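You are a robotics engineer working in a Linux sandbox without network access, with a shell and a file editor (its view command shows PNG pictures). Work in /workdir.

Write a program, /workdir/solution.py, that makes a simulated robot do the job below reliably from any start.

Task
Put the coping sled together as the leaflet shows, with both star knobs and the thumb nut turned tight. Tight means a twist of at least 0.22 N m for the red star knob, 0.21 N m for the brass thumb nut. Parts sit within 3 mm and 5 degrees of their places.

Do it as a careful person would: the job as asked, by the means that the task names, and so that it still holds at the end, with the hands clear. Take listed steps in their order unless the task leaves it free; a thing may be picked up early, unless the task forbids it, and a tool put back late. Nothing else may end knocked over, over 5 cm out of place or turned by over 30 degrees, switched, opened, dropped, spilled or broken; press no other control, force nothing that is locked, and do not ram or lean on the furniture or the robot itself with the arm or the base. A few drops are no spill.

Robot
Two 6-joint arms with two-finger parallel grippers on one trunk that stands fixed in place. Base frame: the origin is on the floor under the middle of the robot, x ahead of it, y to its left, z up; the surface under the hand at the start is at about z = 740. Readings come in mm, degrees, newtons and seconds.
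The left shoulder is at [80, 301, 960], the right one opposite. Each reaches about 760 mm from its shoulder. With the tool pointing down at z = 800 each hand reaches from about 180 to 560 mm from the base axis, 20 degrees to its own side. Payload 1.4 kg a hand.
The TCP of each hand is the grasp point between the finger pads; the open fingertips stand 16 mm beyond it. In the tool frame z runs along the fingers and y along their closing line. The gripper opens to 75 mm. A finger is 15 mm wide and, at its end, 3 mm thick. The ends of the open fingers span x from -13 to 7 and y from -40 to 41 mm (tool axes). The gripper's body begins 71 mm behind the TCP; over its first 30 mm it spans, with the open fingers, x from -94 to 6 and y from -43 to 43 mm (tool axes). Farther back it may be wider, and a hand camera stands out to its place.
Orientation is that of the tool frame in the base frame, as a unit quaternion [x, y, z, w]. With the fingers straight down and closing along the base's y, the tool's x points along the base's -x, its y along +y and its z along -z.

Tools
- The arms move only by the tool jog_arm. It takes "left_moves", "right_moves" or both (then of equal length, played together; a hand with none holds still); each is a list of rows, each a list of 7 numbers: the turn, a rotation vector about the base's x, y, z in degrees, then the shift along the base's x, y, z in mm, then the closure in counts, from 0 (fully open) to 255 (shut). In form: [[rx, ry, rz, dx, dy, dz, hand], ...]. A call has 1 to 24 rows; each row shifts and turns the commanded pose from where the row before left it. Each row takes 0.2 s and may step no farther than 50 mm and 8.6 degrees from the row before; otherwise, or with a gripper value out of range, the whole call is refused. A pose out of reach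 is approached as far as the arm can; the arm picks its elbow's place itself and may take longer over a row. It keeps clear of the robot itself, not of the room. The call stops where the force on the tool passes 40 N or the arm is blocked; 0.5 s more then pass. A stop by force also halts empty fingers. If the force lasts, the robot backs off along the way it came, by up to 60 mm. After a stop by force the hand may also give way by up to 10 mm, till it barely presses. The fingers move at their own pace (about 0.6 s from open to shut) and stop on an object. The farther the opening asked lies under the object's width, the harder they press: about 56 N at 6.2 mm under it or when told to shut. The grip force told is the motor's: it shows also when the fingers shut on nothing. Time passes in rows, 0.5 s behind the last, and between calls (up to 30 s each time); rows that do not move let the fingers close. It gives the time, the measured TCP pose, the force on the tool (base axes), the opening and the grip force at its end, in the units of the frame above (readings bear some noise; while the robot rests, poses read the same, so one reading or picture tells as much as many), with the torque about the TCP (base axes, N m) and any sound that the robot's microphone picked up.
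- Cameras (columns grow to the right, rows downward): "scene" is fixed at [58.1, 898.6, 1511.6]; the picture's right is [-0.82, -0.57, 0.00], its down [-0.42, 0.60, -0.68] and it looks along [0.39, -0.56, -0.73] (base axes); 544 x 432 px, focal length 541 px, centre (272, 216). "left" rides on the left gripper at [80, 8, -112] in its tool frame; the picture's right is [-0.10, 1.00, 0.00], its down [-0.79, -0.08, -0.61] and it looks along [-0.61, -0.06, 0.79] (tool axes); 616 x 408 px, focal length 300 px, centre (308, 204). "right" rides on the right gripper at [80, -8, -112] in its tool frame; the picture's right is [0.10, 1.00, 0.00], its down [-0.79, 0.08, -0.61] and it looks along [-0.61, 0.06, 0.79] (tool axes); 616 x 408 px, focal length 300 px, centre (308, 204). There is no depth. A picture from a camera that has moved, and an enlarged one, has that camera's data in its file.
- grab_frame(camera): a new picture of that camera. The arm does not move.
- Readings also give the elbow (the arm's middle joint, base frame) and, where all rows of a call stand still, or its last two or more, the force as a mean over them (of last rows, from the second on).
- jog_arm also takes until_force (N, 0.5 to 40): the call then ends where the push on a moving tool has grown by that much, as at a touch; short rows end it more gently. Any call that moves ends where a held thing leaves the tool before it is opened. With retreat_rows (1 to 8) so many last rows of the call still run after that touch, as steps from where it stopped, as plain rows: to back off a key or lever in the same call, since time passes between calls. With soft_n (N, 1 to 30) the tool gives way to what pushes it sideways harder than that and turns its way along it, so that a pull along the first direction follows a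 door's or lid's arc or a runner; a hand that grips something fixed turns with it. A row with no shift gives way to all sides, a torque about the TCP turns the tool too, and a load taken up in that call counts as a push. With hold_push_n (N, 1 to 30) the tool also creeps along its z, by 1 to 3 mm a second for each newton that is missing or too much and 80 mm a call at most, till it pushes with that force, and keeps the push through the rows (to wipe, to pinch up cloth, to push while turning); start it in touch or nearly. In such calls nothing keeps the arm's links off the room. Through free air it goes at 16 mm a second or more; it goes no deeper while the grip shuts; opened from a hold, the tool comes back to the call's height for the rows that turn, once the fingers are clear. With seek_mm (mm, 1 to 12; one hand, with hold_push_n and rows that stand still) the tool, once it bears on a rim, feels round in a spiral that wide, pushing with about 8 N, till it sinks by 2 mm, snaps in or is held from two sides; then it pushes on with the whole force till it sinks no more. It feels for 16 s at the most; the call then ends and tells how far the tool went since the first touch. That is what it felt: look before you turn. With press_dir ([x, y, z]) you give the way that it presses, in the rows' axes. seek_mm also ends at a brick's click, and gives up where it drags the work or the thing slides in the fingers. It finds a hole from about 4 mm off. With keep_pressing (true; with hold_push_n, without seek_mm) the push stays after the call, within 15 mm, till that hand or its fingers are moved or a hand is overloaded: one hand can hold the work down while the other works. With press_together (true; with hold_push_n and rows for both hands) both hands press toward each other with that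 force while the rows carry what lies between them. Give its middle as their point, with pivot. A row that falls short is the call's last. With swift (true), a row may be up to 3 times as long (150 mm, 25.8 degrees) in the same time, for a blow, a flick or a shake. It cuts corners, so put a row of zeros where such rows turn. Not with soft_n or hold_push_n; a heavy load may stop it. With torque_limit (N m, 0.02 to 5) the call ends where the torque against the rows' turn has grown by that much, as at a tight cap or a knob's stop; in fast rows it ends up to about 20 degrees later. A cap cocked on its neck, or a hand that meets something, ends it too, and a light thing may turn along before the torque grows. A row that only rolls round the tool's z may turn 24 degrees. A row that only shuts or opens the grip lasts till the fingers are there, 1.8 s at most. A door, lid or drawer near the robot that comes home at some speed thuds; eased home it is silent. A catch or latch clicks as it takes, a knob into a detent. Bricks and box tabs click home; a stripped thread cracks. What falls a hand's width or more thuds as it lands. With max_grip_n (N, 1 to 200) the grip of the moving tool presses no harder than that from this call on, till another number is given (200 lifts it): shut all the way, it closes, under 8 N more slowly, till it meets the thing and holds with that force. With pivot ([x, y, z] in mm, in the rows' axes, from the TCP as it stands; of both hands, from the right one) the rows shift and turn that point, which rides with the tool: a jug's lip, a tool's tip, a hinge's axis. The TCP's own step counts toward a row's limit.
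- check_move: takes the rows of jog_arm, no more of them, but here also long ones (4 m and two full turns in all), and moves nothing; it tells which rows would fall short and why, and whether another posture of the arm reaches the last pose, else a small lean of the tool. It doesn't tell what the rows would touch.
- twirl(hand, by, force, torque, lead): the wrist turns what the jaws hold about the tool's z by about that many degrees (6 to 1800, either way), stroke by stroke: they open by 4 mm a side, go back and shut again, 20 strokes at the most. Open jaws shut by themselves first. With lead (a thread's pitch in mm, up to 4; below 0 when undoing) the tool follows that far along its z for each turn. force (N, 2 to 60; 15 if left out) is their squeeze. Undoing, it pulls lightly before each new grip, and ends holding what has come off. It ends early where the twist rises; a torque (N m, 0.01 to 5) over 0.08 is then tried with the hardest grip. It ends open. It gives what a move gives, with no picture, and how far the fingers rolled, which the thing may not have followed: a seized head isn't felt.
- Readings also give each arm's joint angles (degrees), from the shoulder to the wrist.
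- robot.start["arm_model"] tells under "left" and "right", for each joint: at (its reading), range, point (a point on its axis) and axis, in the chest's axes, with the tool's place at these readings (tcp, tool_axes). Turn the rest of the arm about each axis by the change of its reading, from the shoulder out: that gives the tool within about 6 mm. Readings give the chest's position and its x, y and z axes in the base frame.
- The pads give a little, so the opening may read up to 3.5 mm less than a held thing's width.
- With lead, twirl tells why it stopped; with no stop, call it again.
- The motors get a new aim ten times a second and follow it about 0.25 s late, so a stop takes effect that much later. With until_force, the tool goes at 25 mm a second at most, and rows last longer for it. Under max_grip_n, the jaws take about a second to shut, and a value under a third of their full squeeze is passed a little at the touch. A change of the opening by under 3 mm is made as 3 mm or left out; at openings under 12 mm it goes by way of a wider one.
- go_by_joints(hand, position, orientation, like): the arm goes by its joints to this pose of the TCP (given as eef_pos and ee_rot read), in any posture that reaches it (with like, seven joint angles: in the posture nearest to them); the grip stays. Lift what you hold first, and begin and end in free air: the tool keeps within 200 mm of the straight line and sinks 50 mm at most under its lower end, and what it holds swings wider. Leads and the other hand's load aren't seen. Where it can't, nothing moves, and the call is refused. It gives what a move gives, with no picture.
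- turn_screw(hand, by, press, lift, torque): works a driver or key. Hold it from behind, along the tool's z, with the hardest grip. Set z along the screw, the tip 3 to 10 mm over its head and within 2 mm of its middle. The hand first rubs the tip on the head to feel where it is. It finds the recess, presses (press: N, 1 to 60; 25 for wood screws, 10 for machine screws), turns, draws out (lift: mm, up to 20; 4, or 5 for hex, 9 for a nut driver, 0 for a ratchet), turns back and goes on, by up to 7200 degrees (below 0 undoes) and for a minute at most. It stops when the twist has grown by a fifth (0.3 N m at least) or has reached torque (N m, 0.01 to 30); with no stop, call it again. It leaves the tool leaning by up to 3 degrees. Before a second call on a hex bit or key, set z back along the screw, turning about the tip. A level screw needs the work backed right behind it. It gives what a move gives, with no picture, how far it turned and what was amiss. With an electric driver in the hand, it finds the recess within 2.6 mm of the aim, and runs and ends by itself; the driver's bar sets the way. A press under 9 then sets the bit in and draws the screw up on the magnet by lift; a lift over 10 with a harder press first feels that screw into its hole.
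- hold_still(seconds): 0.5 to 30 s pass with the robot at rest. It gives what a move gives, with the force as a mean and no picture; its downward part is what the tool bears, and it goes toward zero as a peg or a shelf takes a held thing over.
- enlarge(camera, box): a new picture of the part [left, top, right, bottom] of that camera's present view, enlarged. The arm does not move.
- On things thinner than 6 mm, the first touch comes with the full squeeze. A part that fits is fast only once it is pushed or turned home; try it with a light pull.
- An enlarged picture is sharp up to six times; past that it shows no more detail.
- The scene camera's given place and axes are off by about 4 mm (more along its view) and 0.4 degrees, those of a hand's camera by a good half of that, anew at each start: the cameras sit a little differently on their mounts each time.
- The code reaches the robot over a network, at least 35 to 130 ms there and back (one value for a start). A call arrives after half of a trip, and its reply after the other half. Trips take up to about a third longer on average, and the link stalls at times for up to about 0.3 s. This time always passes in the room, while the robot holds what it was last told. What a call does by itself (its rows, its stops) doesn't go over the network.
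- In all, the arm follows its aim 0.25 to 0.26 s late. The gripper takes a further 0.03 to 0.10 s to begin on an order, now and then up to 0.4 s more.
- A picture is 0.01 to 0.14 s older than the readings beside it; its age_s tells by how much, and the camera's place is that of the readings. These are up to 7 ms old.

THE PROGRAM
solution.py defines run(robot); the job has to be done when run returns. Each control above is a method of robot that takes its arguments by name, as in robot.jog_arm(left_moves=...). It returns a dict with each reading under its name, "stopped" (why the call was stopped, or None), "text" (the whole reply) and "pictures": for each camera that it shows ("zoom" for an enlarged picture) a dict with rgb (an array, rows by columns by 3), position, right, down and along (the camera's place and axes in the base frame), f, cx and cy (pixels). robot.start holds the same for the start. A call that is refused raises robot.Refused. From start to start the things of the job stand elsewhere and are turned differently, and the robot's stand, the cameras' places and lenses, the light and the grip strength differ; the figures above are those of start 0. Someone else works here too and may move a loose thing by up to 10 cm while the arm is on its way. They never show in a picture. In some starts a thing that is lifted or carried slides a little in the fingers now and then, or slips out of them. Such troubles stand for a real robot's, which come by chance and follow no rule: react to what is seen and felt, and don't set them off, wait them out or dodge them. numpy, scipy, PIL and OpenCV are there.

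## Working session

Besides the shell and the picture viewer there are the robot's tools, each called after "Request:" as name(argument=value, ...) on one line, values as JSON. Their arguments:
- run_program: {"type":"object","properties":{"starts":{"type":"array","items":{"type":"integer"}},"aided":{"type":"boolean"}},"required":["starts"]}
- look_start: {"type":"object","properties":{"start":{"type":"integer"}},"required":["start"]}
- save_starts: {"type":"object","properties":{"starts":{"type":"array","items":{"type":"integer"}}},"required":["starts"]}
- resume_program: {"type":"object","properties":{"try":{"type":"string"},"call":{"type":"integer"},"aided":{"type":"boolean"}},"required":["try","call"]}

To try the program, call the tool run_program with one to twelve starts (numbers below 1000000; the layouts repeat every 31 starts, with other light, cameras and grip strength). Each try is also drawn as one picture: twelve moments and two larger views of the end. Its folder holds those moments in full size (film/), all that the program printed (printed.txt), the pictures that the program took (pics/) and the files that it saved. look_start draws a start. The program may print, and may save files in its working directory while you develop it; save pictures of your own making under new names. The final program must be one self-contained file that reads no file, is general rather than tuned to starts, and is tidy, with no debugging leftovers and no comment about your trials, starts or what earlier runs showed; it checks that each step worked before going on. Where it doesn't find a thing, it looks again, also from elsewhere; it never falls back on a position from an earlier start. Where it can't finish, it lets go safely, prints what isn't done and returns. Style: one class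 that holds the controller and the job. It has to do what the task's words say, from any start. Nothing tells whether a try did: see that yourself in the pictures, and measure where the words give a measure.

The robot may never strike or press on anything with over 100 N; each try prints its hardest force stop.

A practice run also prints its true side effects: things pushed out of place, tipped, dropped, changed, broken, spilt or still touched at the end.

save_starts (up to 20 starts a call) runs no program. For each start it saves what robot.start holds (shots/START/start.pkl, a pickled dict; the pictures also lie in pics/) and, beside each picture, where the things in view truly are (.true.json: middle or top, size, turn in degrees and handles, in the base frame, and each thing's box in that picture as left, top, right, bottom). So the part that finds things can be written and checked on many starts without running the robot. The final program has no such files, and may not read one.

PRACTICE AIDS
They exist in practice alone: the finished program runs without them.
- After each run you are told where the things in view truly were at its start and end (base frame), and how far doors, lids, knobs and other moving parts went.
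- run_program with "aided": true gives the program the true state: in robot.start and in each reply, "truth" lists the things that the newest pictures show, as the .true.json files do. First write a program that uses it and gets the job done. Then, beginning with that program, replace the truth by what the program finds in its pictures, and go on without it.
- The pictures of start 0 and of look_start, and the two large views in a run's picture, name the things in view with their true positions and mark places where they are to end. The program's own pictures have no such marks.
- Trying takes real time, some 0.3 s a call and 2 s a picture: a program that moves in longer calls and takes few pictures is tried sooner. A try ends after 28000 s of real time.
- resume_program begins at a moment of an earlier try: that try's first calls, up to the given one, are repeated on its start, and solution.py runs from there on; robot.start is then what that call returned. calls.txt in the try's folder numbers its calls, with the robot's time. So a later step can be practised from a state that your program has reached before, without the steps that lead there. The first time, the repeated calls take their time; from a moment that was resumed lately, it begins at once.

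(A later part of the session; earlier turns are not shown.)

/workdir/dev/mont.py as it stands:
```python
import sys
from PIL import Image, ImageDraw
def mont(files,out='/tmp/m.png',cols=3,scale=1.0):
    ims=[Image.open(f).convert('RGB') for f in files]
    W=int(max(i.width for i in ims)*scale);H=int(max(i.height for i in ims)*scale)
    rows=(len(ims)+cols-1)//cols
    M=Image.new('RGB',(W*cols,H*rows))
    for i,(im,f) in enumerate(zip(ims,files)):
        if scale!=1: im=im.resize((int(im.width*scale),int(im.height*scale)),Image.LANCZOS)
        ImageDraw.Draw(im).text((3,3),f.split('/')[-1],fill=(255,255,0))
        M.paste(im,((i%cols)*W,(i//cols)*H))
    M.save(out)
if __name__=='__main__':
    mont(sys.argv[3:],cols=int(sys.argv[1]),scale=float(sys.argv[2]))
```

View /tmp/m.png

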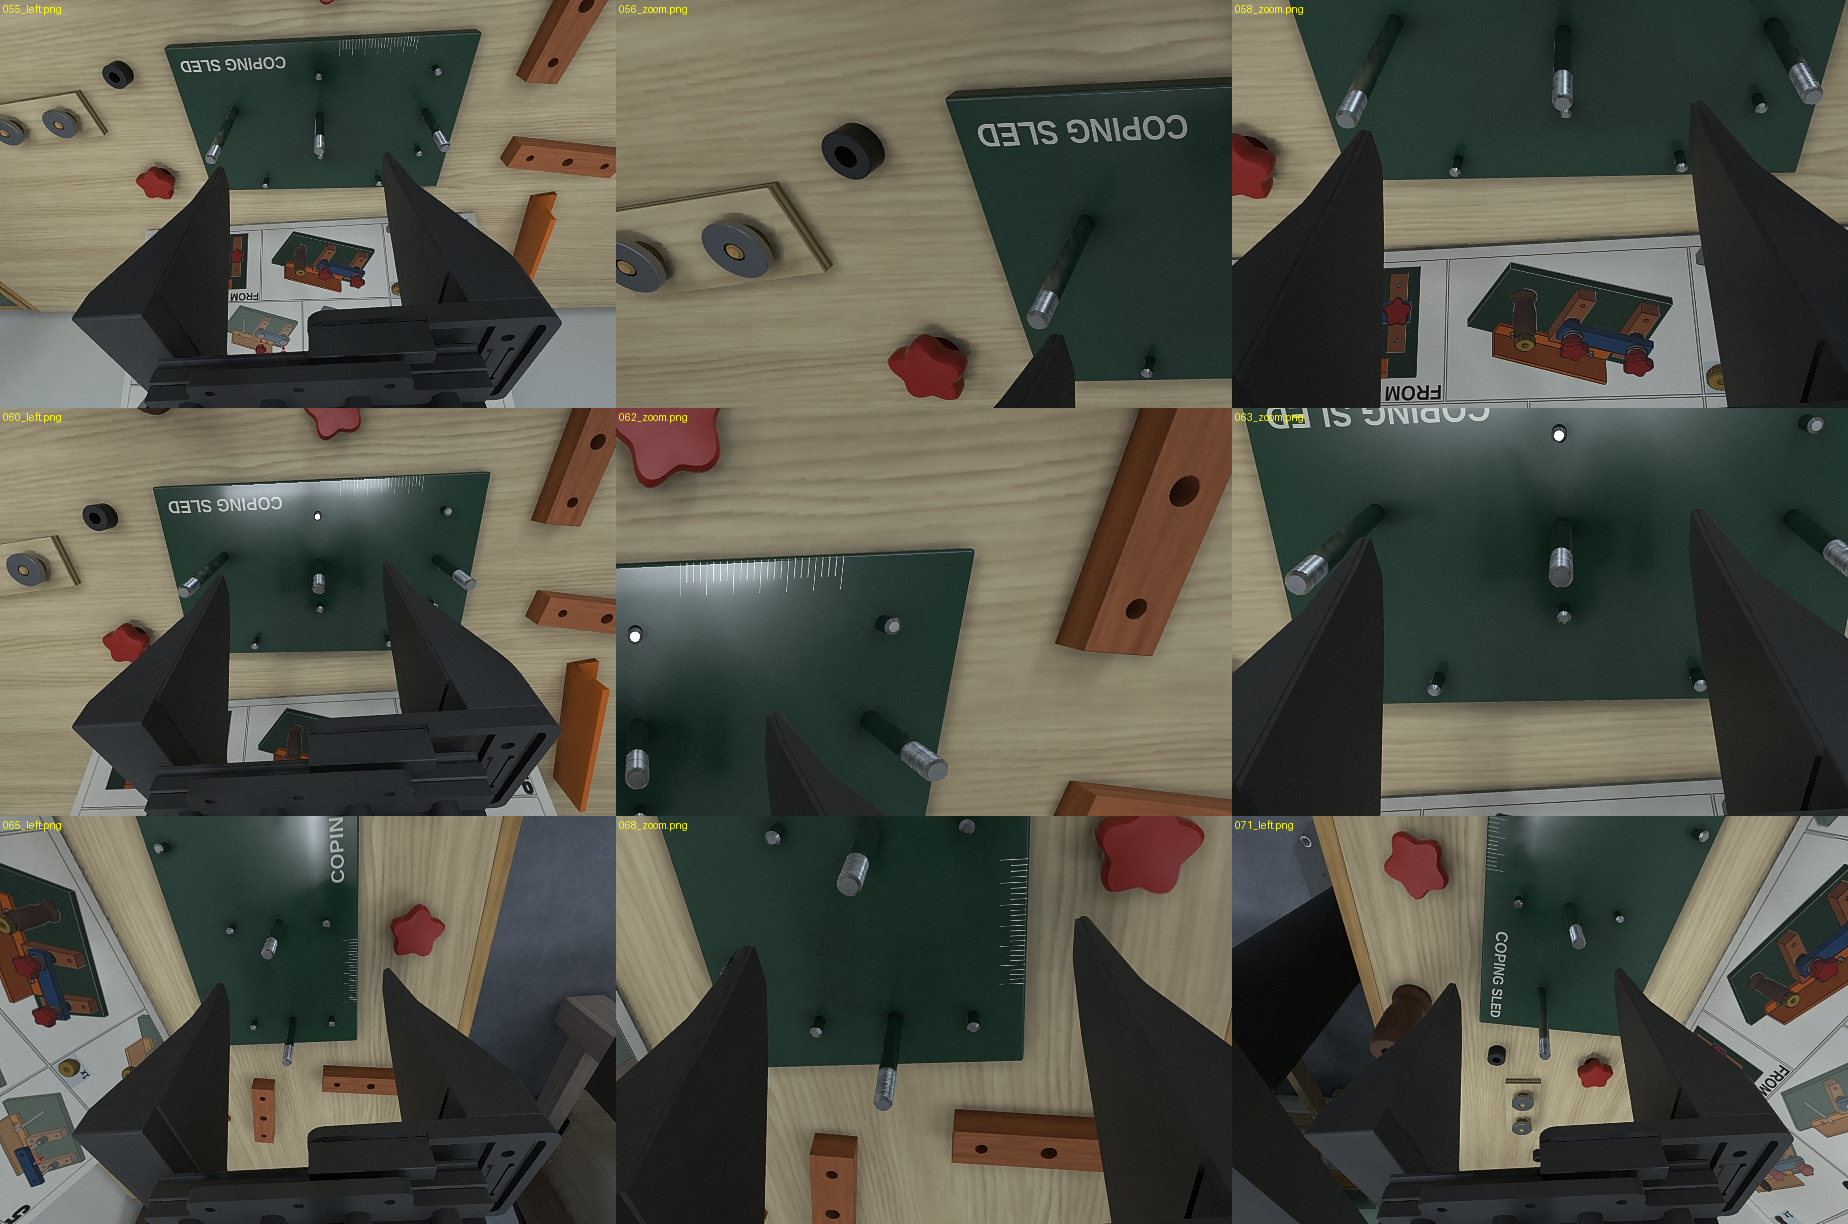

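```bash
cd /workdir; cat > dev/kin.py <<'E'
import numpy as np
from scipy.spatial.transform import Rotation as Ro
R0=np.diag([-1.,1,-1])
SIDE={'left':1,'right':-1}
L1=264.;L2=np.hypot(245,60);BEND=np.degrees(np.arctan2(245,60))
def rx(a): return Ro.from_euler('x',a,degrees=True).as_matrix()
def ry(a): return Ro.from_euler('y',a,degrees=True).as_matrix()
def rz(a): return Ro.from_euler('z',a,degrees=True).as_matrix()
def down(yaw,tilt=0): return rz(yaw)@ry(-tilt)@R0
def fk(h,q):
    a,b,c,d,e,g=q
    A=rz(a)
    w=np.array([20.,0,0])+ry(b)@[0,0,264]+ry(b+c-90)@[245,0,60]+ry(b+c+d-180)@[0,0,-74]
    R=A@ry(b+c+d-180)@rx(e)@rz(g)@R0
    return np.array([60,300*SIDE[h],960.])+A@w+R@[44,0,166.3],R
def ik(h,p,R):
    w=np.asarray(p)-R@[44,0,166.3]-[60,300*SIDE[h],960.]
    a=np.degrees(np.arctan2(w[1],w[0]))
    pitch,e,g=Ro.from_matrix(rz(-a)@R@R0).as_euler('YXZ',degrees=True)
    v=rz(-a)@w-[20,0,0]-ry(pitch)@[0,0,-74]
    D=np.hypot(v[0],v[2])
    cs=(D*D-L1*L1-L2*L2)/(2*L1*L2)
    if abs(cs)>1: return None
    k=np.arccos(cs)
    b=np.degrees(np.arctan2(v[0],v[2])-np.arctan2(L2*np.sin(k),L1+L2*cs))
    c=np.degrees(k)+90-BEND
    return np.array([a,b,c,pitch+180-b-c,e,g])
def readq(h,r):
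    j=r[h+'_joint angles'];s=SIDE[h]
    return np.array([-s*j[0],j[1],j[3],j[4],s*(j[5]-90),s*j[6]])
def pose(h,r): return np.array(r[h+'_eef_pos']),Ro.from_quat(r[h+'_ee_rot']).as_matrix()
class Arm:
    def __init__(s,robot,h):
        s.robot=robot;s.h=h;s.r=robot.start;s.cp,s.cR=pose(h,s.r);s.grip=0
    def rows(s,p,R,n=None):
        d=np.array(p)-s.cp;w=Ro.from_matrix(R@s.cR.T).as_rotvec(degrees=True)
        n=n or int(max(1,np.linalg.norm(d)/30+1,np.linalg.norm(w)/8+1))
        s.cp=np.array(p,float);s.cR=R
        return [[float(x) for x in list(w/n)+list(d/n)]+[s.grip]]*n
    def play(s,rows,**k):
        for i in range(0,len(rows),24):
            s.r=s.robot.jog_arm(**{s.h+'_moves':rows[i:i+24]},**k)
        return s.r
    def go(s,p,R,n=None,wait=0,**k):
        return s.play(s.rows(p,R,n)+[[0]*6+[s.grip]]*wait,**k)
    def goq(s,q,n=None,**k): return s.go(*fk(s.h,q),n=n,**k)
    def cq(s): return ik(s.h,s.cp,s.cR)
    def mq(s):
        q=ik(s.h,*pose(s.h,s.r))
        return q
if __name__=='__main__':
    import pickle
    for s in range(5):
        d=pickle.load(open(f'/workdir/shots/{s}/start.pkl','rb'))
        for h in SIDE:
            print(readq(h,d),ik(h,*pose(h,d)).round(2),fk(h,readq(h,d))[0].round(1),d[h+'_eef_pos'])
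E
python3 dev/kin.py
cat > solution.py <<'E'
import sys;sys.path.insert(0,'/workdir/dev')
from kin import *
import pickle
np.set_printoptions(precision=2,suppress=True,linewidth=200)
def run(robot):
    A=Arm(robot,'left');log=[]
    def rec(tag):
        log.append((tag,A.cq(),A.mq(),{k:v for k,v in A.r.items() if k not in('pictures','truth')}))
        print(tag,A.r['clock'],A.mq()-A.cq(),readq('left',A.r)-A.cq())
    A.go([400,268,900],down(0));rec('go')
    for i in range(4):
        A.r=robot.hold_still(seconds=0.5);rec('hold')
    q=A.cq()
    for sgn,n in ((1,14),(-1,20),(1,16)):
        for i in range(n):
            q=q+sgn*np.array([.1,.2,.2,.3,.3,.3])*np.array([1,-1,1,1,1,1])
            A.goq(q);rec('step%d'%sgn)
    for i in range(4):
        A.r=robot.hold_still(seconds=2);rec('hold')
    rng=np.random.default_rng(0)
    for i in range(12):
        A.go(np.array([380,268,920])+rng.uniform(-1,1,3)*[40,80,30],down(rng.uniform(-40,40)));rec('rand')
        A.r=robot.hold_still(seconds=1);rec('hold')
    pickle.dump(log,open('log.pkl','wb'))
E
```

```text
[ 3.  11.1 90.9 78.  -1.  -4.4] [ 3.06 11.04 90.93 77.98 -1.04 -4.44] [338.7 315.1 986.5] [338.6, 315.3, 986.6]
[-16.9   7.6  96.1  78.3  -0.2  16.1] [-16.93   7.58  96.1   78.29  -0.22  16.12] [ 301.7 -386.8  983.3] [301.7, -387.0, 983.4]
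[-15.7  12.5  88.7  78.   -1.   15. ] [-15.74  12.54  88.7   78.02  -0.98  15.06] [335.3 207.8 988.4] [335.2, 207.6, 988.2]
[ 44.1  16.3  83.7  79.   -1.2 -43.2] [ 44.07  16.31  83.7   79.07  -1.19 -43.25] [269.8 -59.6 988.5] [269.7, -59.9, 988.5]
[-41.6  11.   90.4  77.6   0.3  40.5] [-41.56  11.05  90.45  77.6    0.18  40.42] [260.8  84.7 988.5] [260.6, 84.7, 988.2]
[-35.6   5.8  92.7  81.8   0.2  35. ] [-35.72   5.83  92.66  81.8    0.21  35.03] [ 257.5 -471.7 1005.6] [257.3, -472.2, 1005.6]
[-43.7  15.5  84.8  79.1  -1.2  42.8] [-43.71  15.59  84.67  79.13  -1.15  42.8 ] [262.9  59.9 989.7] [263.3, 59.7, 989.7]
[ 28.7  12.3  81.7  85.5   1.  -27.9] [ 28.64  12.14  81.93  85.39   1.01 -27.96] [ 301.4 -141.1 1020.5] [301.1, -141.5, 1020.3]
[-29.3  11.8  89.2  77.7  -1.   28.3] [-29.28  11.81  89.19  77.68  -0.97  28.37] [303.6 136.1 989.8] [303.8, 136.1, 989.8]
[-32.2   5.2  98.7  77.3  -1.   31.4] [-32.23   5.13  98.74  77.28  -0.98  31.42] [ 260.8 -457.   983.3] [260.7, -457.0, 983.4]
```

Request:
run_program(starts=[0], aided=true)

```text
start 0: the program ran to its end; ended at 90 s after 83 calls; force stops 0; side effects: none; picture: runs/004_start0/film.png
truly, at the start (base frame, mm): green sled base middle [435.0, 268.0, 787.0], turned -92.0 degrees; cherry fence block middle [485.0, 508.0, 749.0], turned -10.0 degrees; black spacer middle [454.0, -141.0, 747.0], turned 162.0 degrees; thick steel washer middle [412.0, 23.0, 759.0], turned -86.0 degrees; cherry fence block middle [351.0, 458.0, 749.0], turned -98.0 degrees; black spacer middle [376.0, 94.0, 747.0], turned 131.0 degrees; thick steel washer middle [417.0, -37.0, 759.0], turned -86.0 degrees; blue clamp bar middle [371.0, 634.0, 745.0], turned -143.0 degrees; walnut grip middle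 [292.0, 158.0, 775.0], turned 109.0 degrees; orange chip guard middle [623.0, 531.0, 761.0], turned -170.0 degrees; red star knob middle [317.0, 285.0, 752.0], turned -7.0 degrees; red star knob middle [490.0, 84.0, 752.0], turned 45.0 degrees; leaflet middle [665.0, 239.0, 873.0], turned -88.0 degrees; peg board middle [414.0, -7.0, 751.0], turned -86.0 degrees
truly, at the end (base frame, mm): green sled base middle [435.0, 268.0, 787.0], turned -92.0 degrees; cherry fence block middle [485.0, 508.0, 749.0], turned -10.0 degrees; black spacer middle [454.0, -141.0, 747.0], turned 162.0 degrees; thick steel washer middle [412.0, 23.0, 759.0], turned -86.0 degrees; cherry fence block middle [351.0, 458.0, 749.0], turned -98.0 degrees; black spacer middle [376.0, 94.0, 747.0], turned 131.0 degrees; thick steel washer middle [417.0, -37.0, 759.0], turned -86.0 degrees; blue clamp bar middle [371.0, 634.0, 745.0], turned -143.0 degrees; walnut grip middle [292.0, 158.0, 775.0], turned 109.0 degrees; orange chip guard middle [623.0, 531.0, 761.0], turned -170.0 degrees; red star knob middle [317.0, 285.0, 752.0], turned -7.0 degrees; red star knob middle [490.0, 84.0, 752.0], turned 45.0 degrees; leaflet middle [665.0, 239.0, 873.0], turned -88.0 degrees; peg board middle [414.0, -7.0, 751.0], turned -86.0 degrees
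.16]
step1 43.5 [-0.37  1.65 -0.96 -1.2  -1.05 -0.95] [-0.34  1.76 -1.07 -1.09 -1.1  -0.96]
hold 46.0 [-0.31  1.65 -0.91 -1.14 -1.06 -1.01] [-0.34  1.66 -0.97 -1.09 -1.1  -0.96]
hold 48.5 [-0.26  1.54 -0.74 -1.19 -1.06 -0.95] [-0.24  1.66 -0.97 -0.99 -1.1  -0.96]
hold 51.1 [-0.23  1.59 -0.83 -1.05 -1.07 -0.98] [-0.24  1.66 -0.87 -0.99 -1.1  -0.96]
hold 53.6 [-0.22  1.6  -0.83 -1.04 -0.96 -0.87] [-0.24  1.56 -0.87 -0.99 -0.9  -0.86]
rand 55.4 [ 0.32  0.7  -0.51  0.89  1.1   1.9 ] [ 0.37  0.68 -0.54  0.86  1.    1.81]
hold 56.9 [ 0.35  0.65 -0.43  0.63  0.98  0.88] [ 0.37  0.68 -0.44  0.66  1.    0.81]
rand 59.1 [-0.21 -0.24  1.15 -1.35  0.93 -1.82] [-0.16 -0.24  1.11 -1.37  0.9  -1.9 ]
hold 60.6 [-0.18 -0.32  1.19 -0.95  0.92 -1.04] [-0.16 -0.24  1.11 -0.87  0.9  -1.  ]
rand 62.8 [ 0.48  1.62 -1.06 -0.88  0.86  1.96] [ 0.58  1.66 -1.16 -0.81  0.8   2.  ]
hold 64.3 [ 0.5   1.58 -1.03 -0.84  0.75  0.48] [ 0.48  1.66 -1.06 -0.81  0.7   0.5 ]
rand 65.9 [ 0.39 -1.6   1.81 -1.56  0.43 -2.36] [ 0.37 -1.64  1.92 -1.58  0.4  -2.42]
hold 67.4 [ 0.38 -1.67  1.86 -1.3   0.43 -1.04] [ 0.37 -1.64  1.72 -1.18  0.4  -1.02]
rand 68.7 [ 0.21  0.68 -0.72  1.42  0.56 -1.36] [ 0.18  0.6  -0.59  1.29  0.6  -1.3 ]
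hold 70.2 [ 0.21  0.59 -0.61  1.28  0.56 -1.24] [ 0.18  0.7  -0.59  1.29  0.6  -1.2 ]
rand 71.6 [ 0.29  1.45 -1.13  0.19  0.43 -2.43] [ 0.33  1.38 -1.04  0.16  0.4  -2.51]
hold 73.1 [ 0.31  1.39 -0.78  0.16  0.46 -0.94] [ 0.33  1.38 -0.74  0.16  0.4  -1.01]
rand 74.5 [-0.18 -1.07  0.91 -1.22  0.56 -1.94] [-0.14 -1.07  0.94 -1.27  0.6  -1.92]
hold 76.0 [-0.14 -0.86  0.74 -0.65  0.56 -1.13] [-0.14 -0.97  0.84 -0.77  0.6  -1.12]
rand 77.8 [-0.39 -1.23  0.44  1.24  0.58  2.51] [-0.37 -1.26  0.44  1.22  0.6   2.46]
hold 79.3 [-0.36 -1.21  0.41  0.91  0.58  0.99] [-0.37 -1.16  0.44  0.92  0.6   0.96]
rand 80.2 [-0.51  1.34 -1.06  1.85  0.65  1.45] [-0.51  1.32 -1.05  1.82  0.6   1.49]
hold 81.8 [-0.47  1.29 -1.05  0.96  0.69  0.84] [-0.51  1.22 -1.05  0.92  0.6   0.89]
rand 82.8 [-0.35 -1.53  1.48 -2.14  0.71  0.8 ] [-0.32 -1.64  1.52 -2.18  0.7   0.8 ]
hold 84.3 [-0.26 -1.3   1.41 -1.25  0.64  0.61] [-0.32 -1.34  1.52 -1.28  0.7   0.6 ]
rand 85.6 [ 0.4  -1.31  1.18  1.2   0.51 -1.56] [ 0.41 -1.28  1.11  1.27  0.4  -1.54]
hold 87.2 [ 0.39 -1.14  1.07  1.25  0.5  -1.08] [ 0.41 -1.08  1.01  1.27  0.5  -0.94]
rand 88.5 [-0.11  1.53 -0.9   1.64  0.76 -1.24] [-0.11  1.48 -0.78  1.6   0.7  -1.24]
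hold 90.1 [-0.07  1.45 -0.77  1.13  0.74 -1.06] [-0.01  1.48 -0.78  1.2   0.7  -1.14]
```

```bash
cd /workdir; cat runs/004*/printed.txt | cut -c1-60
```

```text
go 1.4 [ 0.39 -1.01  0.18  1.46 -0.85 -1.42] [ 0.36 -1.04  0
hold 2.4 [ 0.33 -1.03  0.19  0.9  -0.69 -0.9 ] [ 0.36 -1.04 
hold 3.4 [ 0.31 -1.03  0.19  0.9  -0.69 -0.88] [ 0.36 -1.04 
hold 4.5 [ 0.31 -1.02  0.2   0.88 -0.69 -0.88] [ 0.36 -1.04 
hold 5.5 [ 0.3  -1.    0.17  0.89 -0.69 -0.87] [ 0.36 -1.04 
step1 6.3 [ 0.2  -0.81  0.02  0.57 -0.88 -0.83] [ 0.26 -0.84
step1 7.0 [ 0.14 -0.61 -0.17  0.27 -0.84 -0.83] [ 0.16 -0.64
step1 7.8 [ 0.12 -0.42 -0.28 -0.08 -0.91 -0.97] [ 0.16 -0.44
step1 8.5 [ 0.03 -0.29 -0.43 -0.35 -0.98 -1.06] [ 0.06 -0.24
step1 9.3 [ 0.07 -0.08 -0.62 -0.54 -1.18 -1.15] [ 0.06 -0.04
step1 10.0 [-0.03  0.11 -0.67 -0.83 -1.03 -0.99] [-0.04  0.1
step1 10.8 [-0.13  0.41 -0.88 -1.08 -1.   -0.94] [-0.14  0.3
step1 11.5 [-0.19  0.41 -0.46 -1.42 -0.99 -1.05] [-0.24  0.4
step1 12.3 [-0.22  0.79 -0.9  -1.07 -1.11 -1.06] [-0.34  0.6
step1 13.0 [-0.4   0.89 -0.96 -0.89 -1.01 -1.04] [-0.34  0.8
step1 13.8 [-0.43  1.05 -0.76 -1.05 -0.9  -1.05] [-0.44  1.0
step1 14.5 [-0.52  1.18 -0.77 -1.09 -0.89 -1.11] [-0.54  1.2
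step1 15.3 [-0.31  1.46 -1.12 -0.73 -1.03 -1.02] [-0.34  1.4
step1 16.1 [-0.37  1.61 -0.76 -1.04 -1.04 -0.99] [-0.44  1.5
step-1 16.8 [-0.27  1.42 -0.56 -0.73 -0.63 -0.57] [-0.34  1.
step-1 17.6 [-0.15  1.28 -0.45 -0.41 -0.44 -0.29] [-0.24  1.
step-1 18.3 [-0.13  1.   -0.16 -0.24 -0.13 -0.14] [-0.14  0.
step-1 19.1 [-0.04  0.85 -0.06  0.1   0.06  0.16] [-0.04  0.
step-1 19.8 [0.06 0.6  0.18 0.29 0.37 0.45] [0.06 0.66 0.13 
step-1 20.6 [0.12 0.43 0.34 0.59 0.68 0.45] [0.16 0.46 0.33 
step-1 21.3 [0.1  0.23 0.53 0.89 0.86 0.75] [0.06 0.26 0.53 
step-1 22.1 [0.18 0.12 0.57 1.24 0.94 0.83] [0.16 0.06 0.63 
step-1 22.8 [0.25 0.01 0.66 1.43 1.15 0.82] [ 0.26 -0.14  0.
step-1 23.6 [ 0.34 -0.26  0.96  1.09  1.16  0.87] [ 0.26 -0.
step-1 24.4 [ 0.41 -0.5   1.05  1.28  1.15  0.96] [ 0.36 -0.
step-1 25.3 [ 0.47 -0.71  1.05  0.93  0.96  0.93] [ 0.46 -0.
step-1 26.0 [ 0.59 -0.87  1.14  1.15  0.93  0.86] [ 0.56 -0.
step-1 26.8 [ 0.53 -1.    1.26  1.21  1.03  0.63] [ 0.56 -1.
step-1 27.6 [ 0.61 -1.26  1.35  1.18  0.91  0.83] [ 0.56 -1.
step-1 28.3 [ 0.57 -1.4   1.43  1.17  0.89  1.04] [ 0.56 -1.
step-1 29.1 [ 0.24 -1.38  1.45  1.21  1.21  1.08] [ 0.26 -1.
step-1 29.8 [ 0.34 -1.21  1.25  1.38  0.95  0.91] [ 0.36 -1.
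step-1 30.6 [ 0.38 -1.42  1.42  1.12  1.07  0.93] [ 0.46 -1.
step-1 31.4 [ 0.31 -1.48  1.52  1.15  1.27  1.06] [ 0.36 -1.
step1 32.2 [ 0.23 -1.08  1.18  0.76  0.74  0.51] [ 0.26 -1.0
step1 32.9 [ 0.15 -0.86  0.93  0.5   0.44  0.19] [ 0.16 -0.8
step1 33.7 [ 0.12 -0.69  0.8   0.16  0.14 -0.06] [ 0.16 -0.7
step1 34.4 [ 0.07 -0.5   0.57 -0.09 -0.04 -0.42] [ 0.06 -0.4
step1 35.2 [ 0.   -0.33  0.41 -0.4  -0.34 -0.63] [-0.04 -0.3
step1 35.9 [-0.06 -0.03  0.13 -0.6  -0.54 -0.86] [-0.04 -0.1
step1 36.7 [-0.07  0.14 -0.   -0.94 -0.84 -1.13] [-0.14  0.0
step1 37.4 [-0.22  0.3  -0.15 -1.24 -0.91 -0.92] [-0.24  0.2
step1 38.2 [-0.24  0.51 -0.4  -0.9  -1.02 -0.84] [-0.24  0.4
step1 38.9 [-0.38  0.68 -0.56 -1.19 -0.98 -0.76] [-0.34  0.6
step1 39.7 [-0.39  0.79 -0.61 -0.96 -1.1  -0.81] [-0.44  0.8
step1 40.5 [-0.4   1.06 -0.96 -0.92 -1.08 -0.96] [-0.44  0.9
step1 41.2 [-0.42  1.24 -0.97 -1.01 -0.96 -1.1 ] [-0.44  1.1
step1 42.0 [-0.52  1.39 -0.96 -1.19 -0.94 -0.94] [-0.54  1.3
step1 42.7 [-0.48  1.57 -1.11 -1.17 -1.04 -1.25] [-0.54  1.5
step1 43.5 [-0.37  1.65 -0.96 -1.2  -1.05 -0.95] [-0.34  1.7
hold 46.0 [-0.31  1.65 -0.91 -1.14 -1.06 -1.01] [-0.34  1.66
hold 48.5 [-0.26  1.54 -0.74 -1.19 -1.06 -0.95] [-0.24  1.66
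hold 51.1 [-0.23  1.59 -0.83 -1.05 -1.07 -0.98] [-0.24  1.66
hold 53.6 [-0.22  1.6  -0.83 -1.04 -0.96 -0.87] [-0.24  1.56
rand 55.4 [ 0.32  0.7  -0.51  0.89  1.1   1.9 ] [ 0.37  0.68
hold 56.9 [ 0.35  0.65 -0.43  0.63  0.98  0.88] [ 0.37  0.68
rand 59.1 [-0.21 -0.24  1.15 -1.35  0.93 -1.82] [-0.16 -0.24
hold 60.6 [-0.18 -0.32  1.19 -0.95  0.92 -1.04] [-0.16 -0.24
rand 62.8 [ 0.48  1.62 -1.06 -0.88  0.86  1.96] [ 0.58  1.66
hold 64.3 [ 0.5   1.58 -1.03 -0.84  0.75  0.48] [ 0.48  1.66
rand 65.9 [ 0.39 -1.6   1.81 -1.56  0.43 -2.36] [ 0.37 -1.64
hold 67.4 [ 0.38 -1.67  1.86 -1.3   0.43 -1.04] [ 0.37 -1.64
rand 68.7 [ 0.21  0.68 -0.72  1.42  0.56 -1.36] [ 0.18  0.6 
hold 70.2 [ 0.21  0.59 -0.61  1.28  0.56 -1.24] [ 0.18  0.7 
rand 71.6 [ 0.29  1.45 -1.13  0.19  0.43 -2.43] [ 0.33  1.38
hold 73.1 [ 0.31  1.39 -0.78  0.16  0.46 -0.94] [ 0.33  1.38
rand 74.5 [-0.18 -1.07  0.91 -1.22  0.56 -1.94] [-0.14 -1.07
hold 76.0 [-0.14 -0.86  0.74 -0.65  0.56 -1.13] [-0.14 -0.97
rand 77.8 [-0.39 -1.23  0.44  1.24  0.58  2.51] [-0.37 -1.26
hold 79.3 [-0.36 -1.21  0.41  0.91  0.58  0.99] [-0.37 -1.16
rand 80.2 [-0.51  1.34 -1.06  1.85  0.65  1.45] [-0.51  1.32
hold 81.8 [-0.47  1.29 -1.05  0.96  0.69  0.84] [-0.51  1.22
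rand 82.8 [-0.35 -1.53  1.48 -2.14  0.71  0.8 ] [-0.32 -1.64
hold 84.3 [-0.26 -1.3   1.41 -1.25  0.64  0.61] [-0.32 -1.34
rand 85.6 [ 0.4  -1.31  1.18  1.2   0.51 -1.56] [ 0.41 -1.28
hold 87.2 [ 0.39 -1.14  1.07  1.25  0.5  -1.08] [ 0.41 -1.08
rand 88.5 [-0.11  1.53 -0.9   1.64  0.76 -1.24] [-0.11  1.48
hold 90.1 [-0.07  1.45 -0.77  1.13  0.74 -1.06] [-0.01  1.48
```

```bash
cd /workdir; cat > solution.py <<'E'
import sys;sys.path.insert(0,'/workdir/dev')
from kin import *
import pickle
np.set_printoptions(precision=2,suppress=True,linewidth=200)
def proj(p,X):
    d=np.array(X)-p['position'];z=d@p['along']
    return np.array([p['cx']+p['f']*(d@p['right'])/z,p['cy']+p['f']*(d@p['down'])/z]),z
def run(robot):
    arms={h:Arm(robot,h) for h in SIDE}
    def look(h,X,yaw,tilt,hgt,size):
        A=arms[h]
        up=A.cp.copy();up[2]=max(up[2],900)
        R=down(yaw,tilt);P=np.array(X)+[0,0,hgt]
        A.go(up,A.cR);A.go([P[0],P[1],900],R);A.go(P,R,wait=2)
        p=robot.grab_frame(camera=h)['pictures'][h]
        uv,z=proj(p,X);w=size/z*p['f']/2
        w=min(w,300)
        box=[uv[0]-w,uv[1]-w*408/616,uv[0]+w,uv[1]+w*408/616]
        box=[int(np.clip(b,0,m)) for b,m in zip(box,(616,408,616,408))]
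        robot.enlarge(camera=h,box=box)
    look('left',[305,315,758],14,0,30,130)
    look('left',[305,315,758],104,0,30,130)
    look('left',[362,458,750],-75,0,30,150)
    look('left',[362,458,750],15,0,30,150)
    look('left',[600,314,770],10,30,50,150)
    look('left',[298,159,754],-30,0,25,70)
    look('left',[298,159,754],-30,30,35,70)
    look('left',[453,-57,812],-40,15,25,70) if 0 else None
    arms['left'].go([330,300,950],down(0))
    look('right',[296,-90,764],40,0,25,80)
    look('right',[296,-90,764],40,35,35,80)
    look('right',[323,-264,755],0,0,25,70)
    look('right',[323,-264,755],0,35,35,70)
    look('right',[358,-370,790],0,0,55,140)
    look('right',[358,-370,790],0,40,55,140)
    look('right',[402,-250,762],0,0,25,70)
    look('right',[402,-250,762],0,35,35,70)
    look('right',[443,-57,812],30,0,30,70)
    look('right',[443,-57,800],30,35,40,70)
    look('right',[404,-52,762],30,0,70,70)
    arms['right'].go([400,-100,900],down(0))
E
```

```text
(no output)
```

Request:
run_program(starts=[3], aided=true)

```text
start 3: the program ran to its end; ended at 105 s after 92 calls; force stops 1, the hardest at 47 N; side effects: none; picture: runs/005_start3/film.png
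truly, at the start (base frame, mm): green sled base middle [453.0, 33.0, 787.0], turned 83.0 degrees; cherry fence block middle [358.0, 224.0, 749.0], turned 110.0 degrees; black spacer middle [388.0, -132.0, 747.0], turned 83.0 degrees; thick steel washer middle [409.0, -190.0, 759.0], turned -96.0 degrees; cherry fence block middle [305.0, 315.0, 749.0], turned 104.0 degrees; black spacer middle [298.0, 159.0, 747.0], turned 102.0 degrees; thick steel washer middle [402.0, -250.0, 759.0], turned -96.0 degrees; blue clamp bar middle [362.0, 458.0, 745.0], turned -165.0 degrees; walnut grip middle [358.0, -370.0, 775.0], turned 169.0 degrees; orange chip guard middle [622.0, 314.0, 761.0], turned 13.0 degrees; red star knob middle [296.0, -90.0, 752.0], turned -29.0 degrees; red star knob middle [482.0, -185.0, 752.0], turned 24.0 degrees; brass thumb nut middle [323.0, -264.0, 748.0], turned 122.0 degrees; peg board middle [406.0, -220.0, 751.0], turned -96.0 degrees; leaflet middle [657.0, 2.0, 873.0], turned -91.0 degrees
truly, at the end (base frame, mm): green sled base middle [453.0, 33.0, 787.0], turned 83.0 degrees; cherry fence block middle [358.0, 224.0, 749.0], turned 110.0 degrees; black spacer middle [388.0, -132.0, 747.0], turned 83.0 degrees; thick steel washer middle [409.0, -190.0, 759.0], turned -96.0 degrees; cherry fence block middle [305.0, 315.0, 749.0], turned 104.0 degrees; black spacer middle [298.0, 159.0, 747.0], turned 102.0 degrees; thick steel washer middle [402.0, -250.0, 759.0], turned -96.0 degrees; blue clamp bar middle [415.0, 537.0, 745.0], turned -164.0 degrees; walnut grip middle [358.0, -370.0, 775.0], turned 169.0 degrees; orange chip guard middle [622.0, 314.0, 761.0], turned 13.0 degrees; red star knob middle [296.0, -90.0, 752.0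], turned -29.0 degrees; red star knob middle [482.0, -185.0, 752.0], turned 24.0 degrees; brass thumb nut middle [323.0, -264.0, 748.0], turned 122.0 degrees; peg board middle [406.0, -220.0, 751.0], turned -96.0 degrees; leaflet middle [657.0, 2.0, 873.0], turned -91.0 degrees
```

```bash
cd /workdir/runs/005*/pics; python3 /workdir/dev/mont.py 3 1 $(ls *zoom.png | head -9); cp /tmp/m.png /tmp/m2.png; python3 /workdir/dev/mont.py 3 1 $(ls *zoom.png | tail -9)
```

```text
(no output)
```

View /tmp/m2.png

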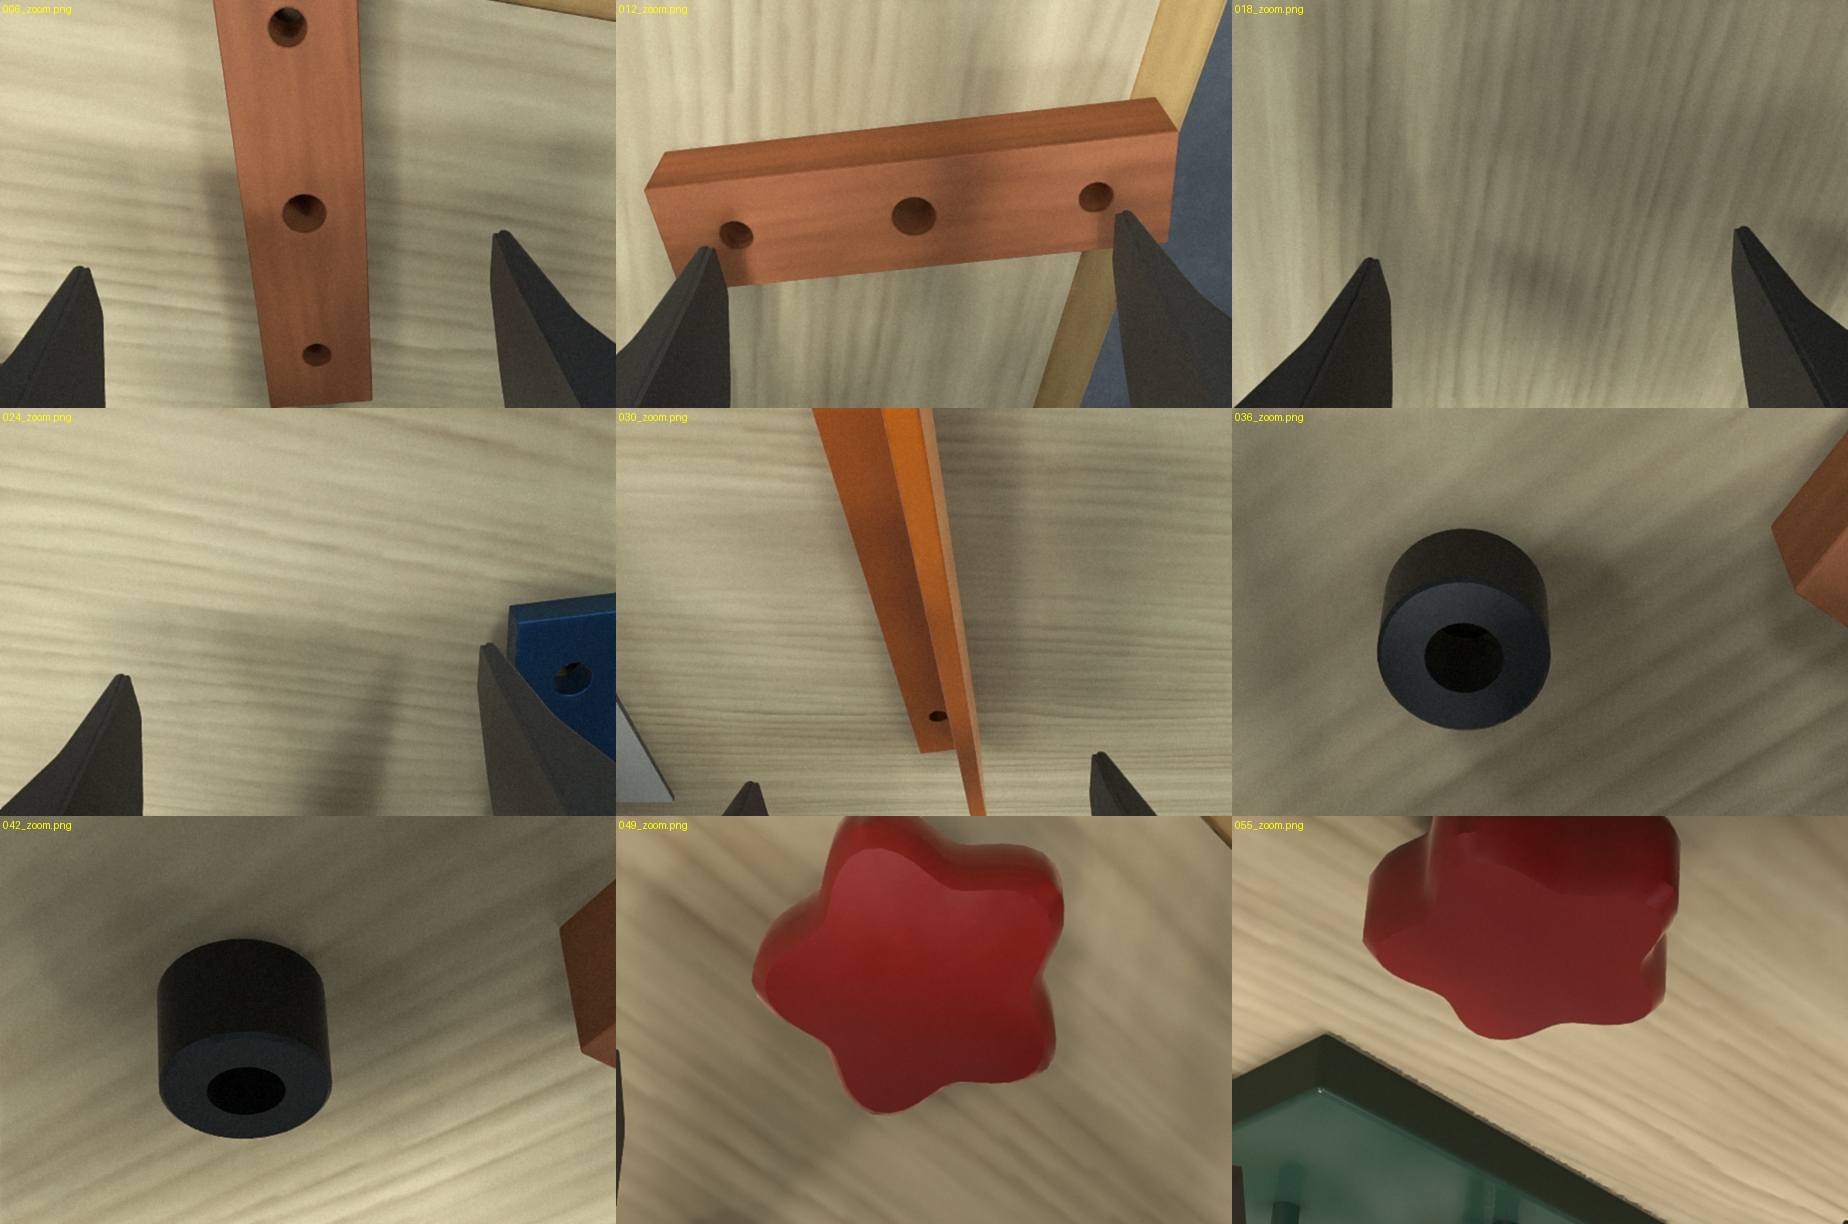

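View /tmp/m.png

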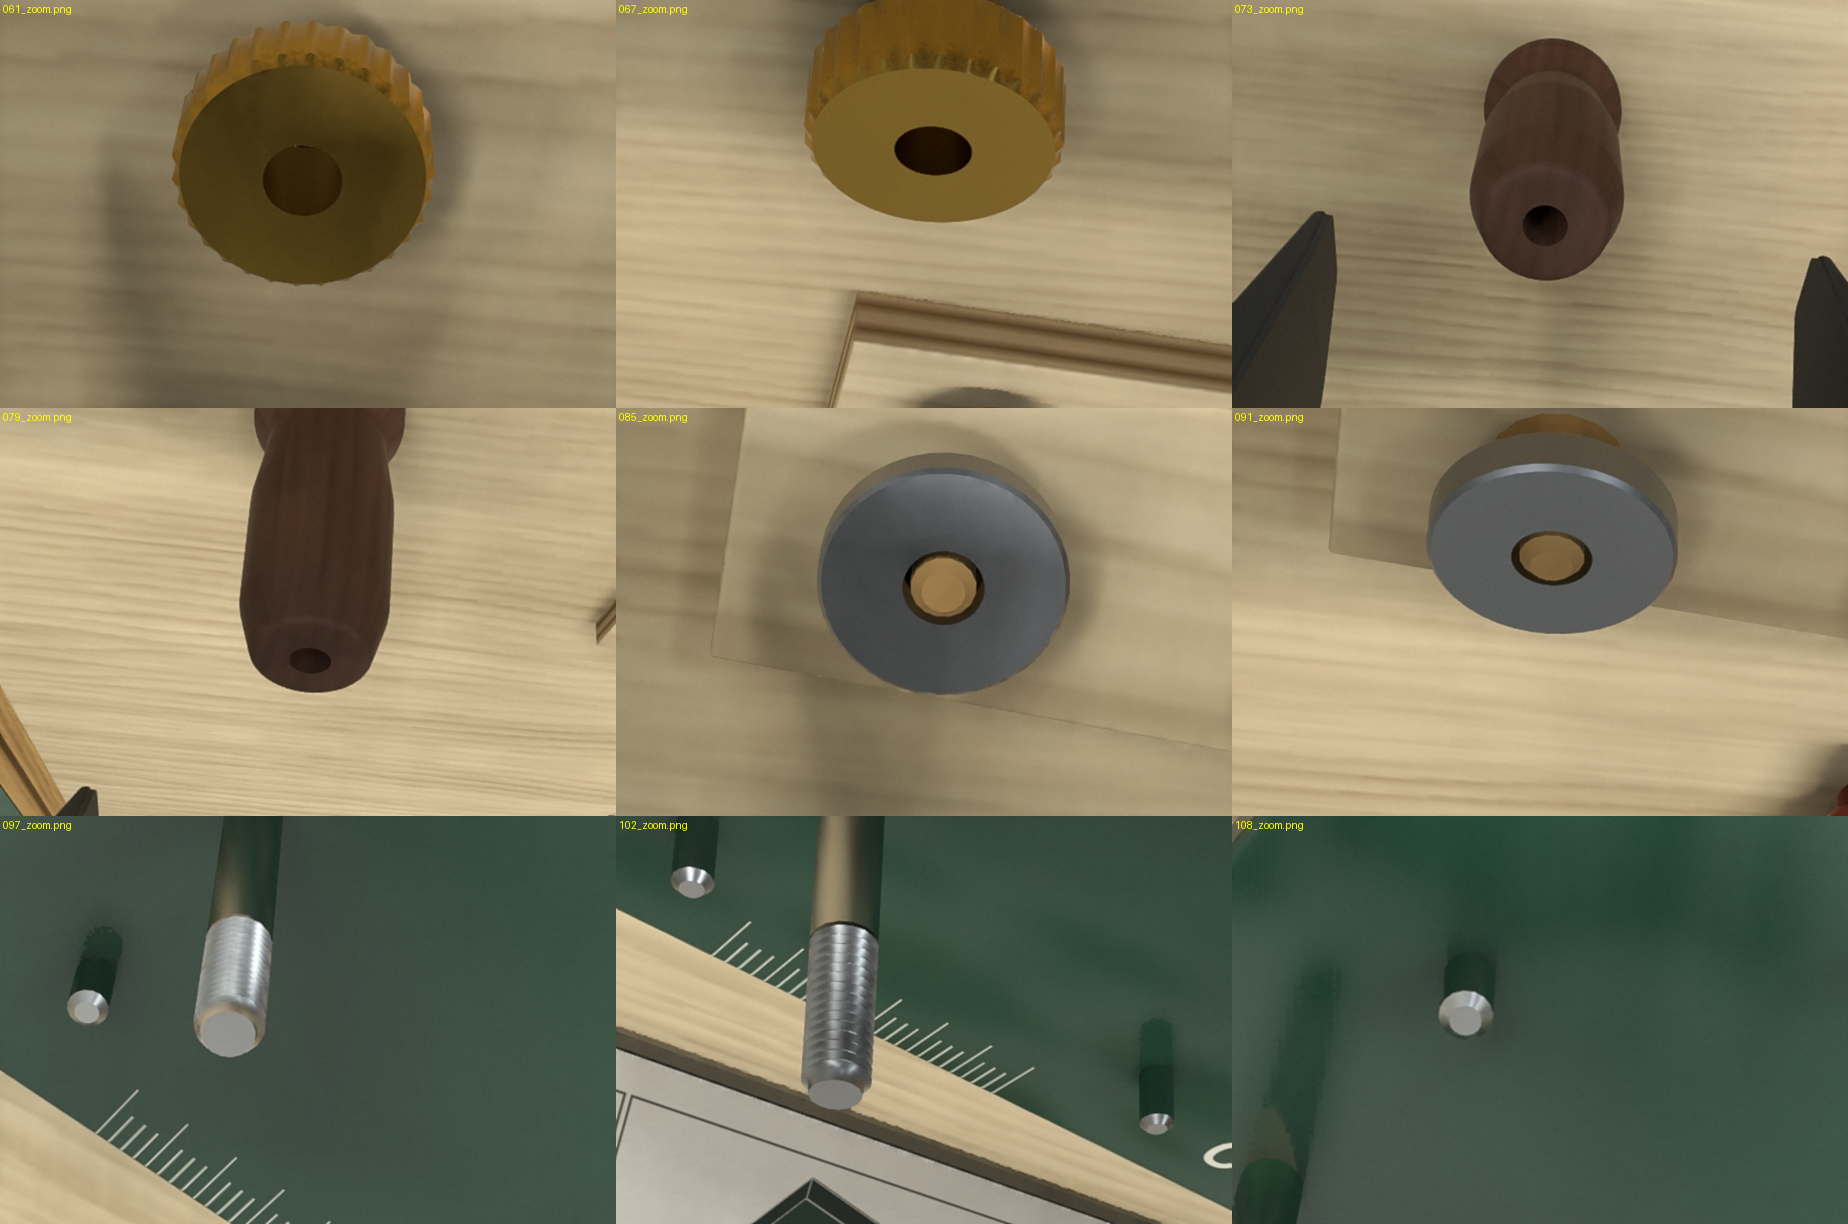

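```bash
cd /workdir/runs/005*/; tail -16 calls.txt; ls film
```

```text
77 90.5 s jog_arm
78 92.6 s jog_arm
79 94.0 s jog_arm
80 94.1 s grab_frame
81 94.4 s enlarge
82 95.5 s jog_arm
83 97.1 s jog_arm
84 98.7 s jog_arm
85 98.8 s grab_frame
86 99.0 s enlarge
87 100.2 s jog_arm
88 102.1 s jog_arm
89 103.7 s jog_arm
90 103.8 s grab_frame
91 104.0 s enlarge
92 105.4 s jog_arm
00_0s.png
01_12s.png
02_19s.png
03_33s.png
04_44s.png
05_49s.png
06_60s.png
07_66s.png
08_77s.png
09_89s.png
10_94s.png
11_105s.png
```

```bash
cd /workdir; cat > solution.py <<'E'
import sys;sys.path.insert(0,'/workdir/dev')
from kin import *
import pickle
def run(robot):
    T={t['name']:t for t in robot.start['truth']} if isinstance(robot.start['truth'],list) else None
    print(type(robot.start['truth']))
    B=np.array(T['green sled base']['centre'],float)
    rng=np.random.default_rng(1);log=[]
    for h in SIDE:
        A=Arm(robot,h);home=(A.cp.copy(),A.cR.copy())
        S=np.array([60,300*SIDE[h]])
        az=np.degrees(np.arctan2(*(B[:2]-S)[::-1]))
        n=0;tries=0
        while n<22 and tries<5000:
            tries+=1
            yaw=az+rng.uniform(-100,100);tilt=rng.choice([0,0,0,rng.uniform(-20,30)])
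            R=down(yaw,tilt)
            P=B+[rng.uniform(-200,60),rng.uniform(-200,200),0];P[2]=rng.uniform(865,960)
            q=ik(h,P,R)
            if q is None or abs(q[5])>110 or abs(q[3])>84 or q[2]<22 or P[0]>B[0]+30 or P[0]<250: continue
            C=P+R@[80,8*SIDE[h],-112];al=R@[-.61,-.06*SIDE[h],.79];dn=R@[-.79,-.08*SIDE[h],-.61];rt=np.cross(dn,al)
            d=B-[0,0,35]-C
            u,v=d@rt/(d@al),d@dn/(d@al)
            if abs(u)>0.3 or v>-0.1 or v<-0.35 or C[2]<880: continue
            q0=A.cq();rows=[]
            N=int(np.abs(q-q0).max()/5)+2
            for k in range(1,N+1):
                p,r=fk(h,q0+(q-q0)*k/N);p[2]=max(p[2],865);rows+=A.rows(p,r,1)
            A.play(rows+[[0]*7]*3)
            pic=robot.grab_frame(camera=h)['pictures'][h]
            log.append(dict(h=h,cq=A.cq(),q0=q0,r={k:v for k,v in A.r.items() if k not in('pictures','truth')},pic=pic));n+=1
        A.go([250,400*SIDE[h],980],down(0))
    pickle.dump((T,log),open('log.pkl','wb'))
E
```

```text
(no output)
```

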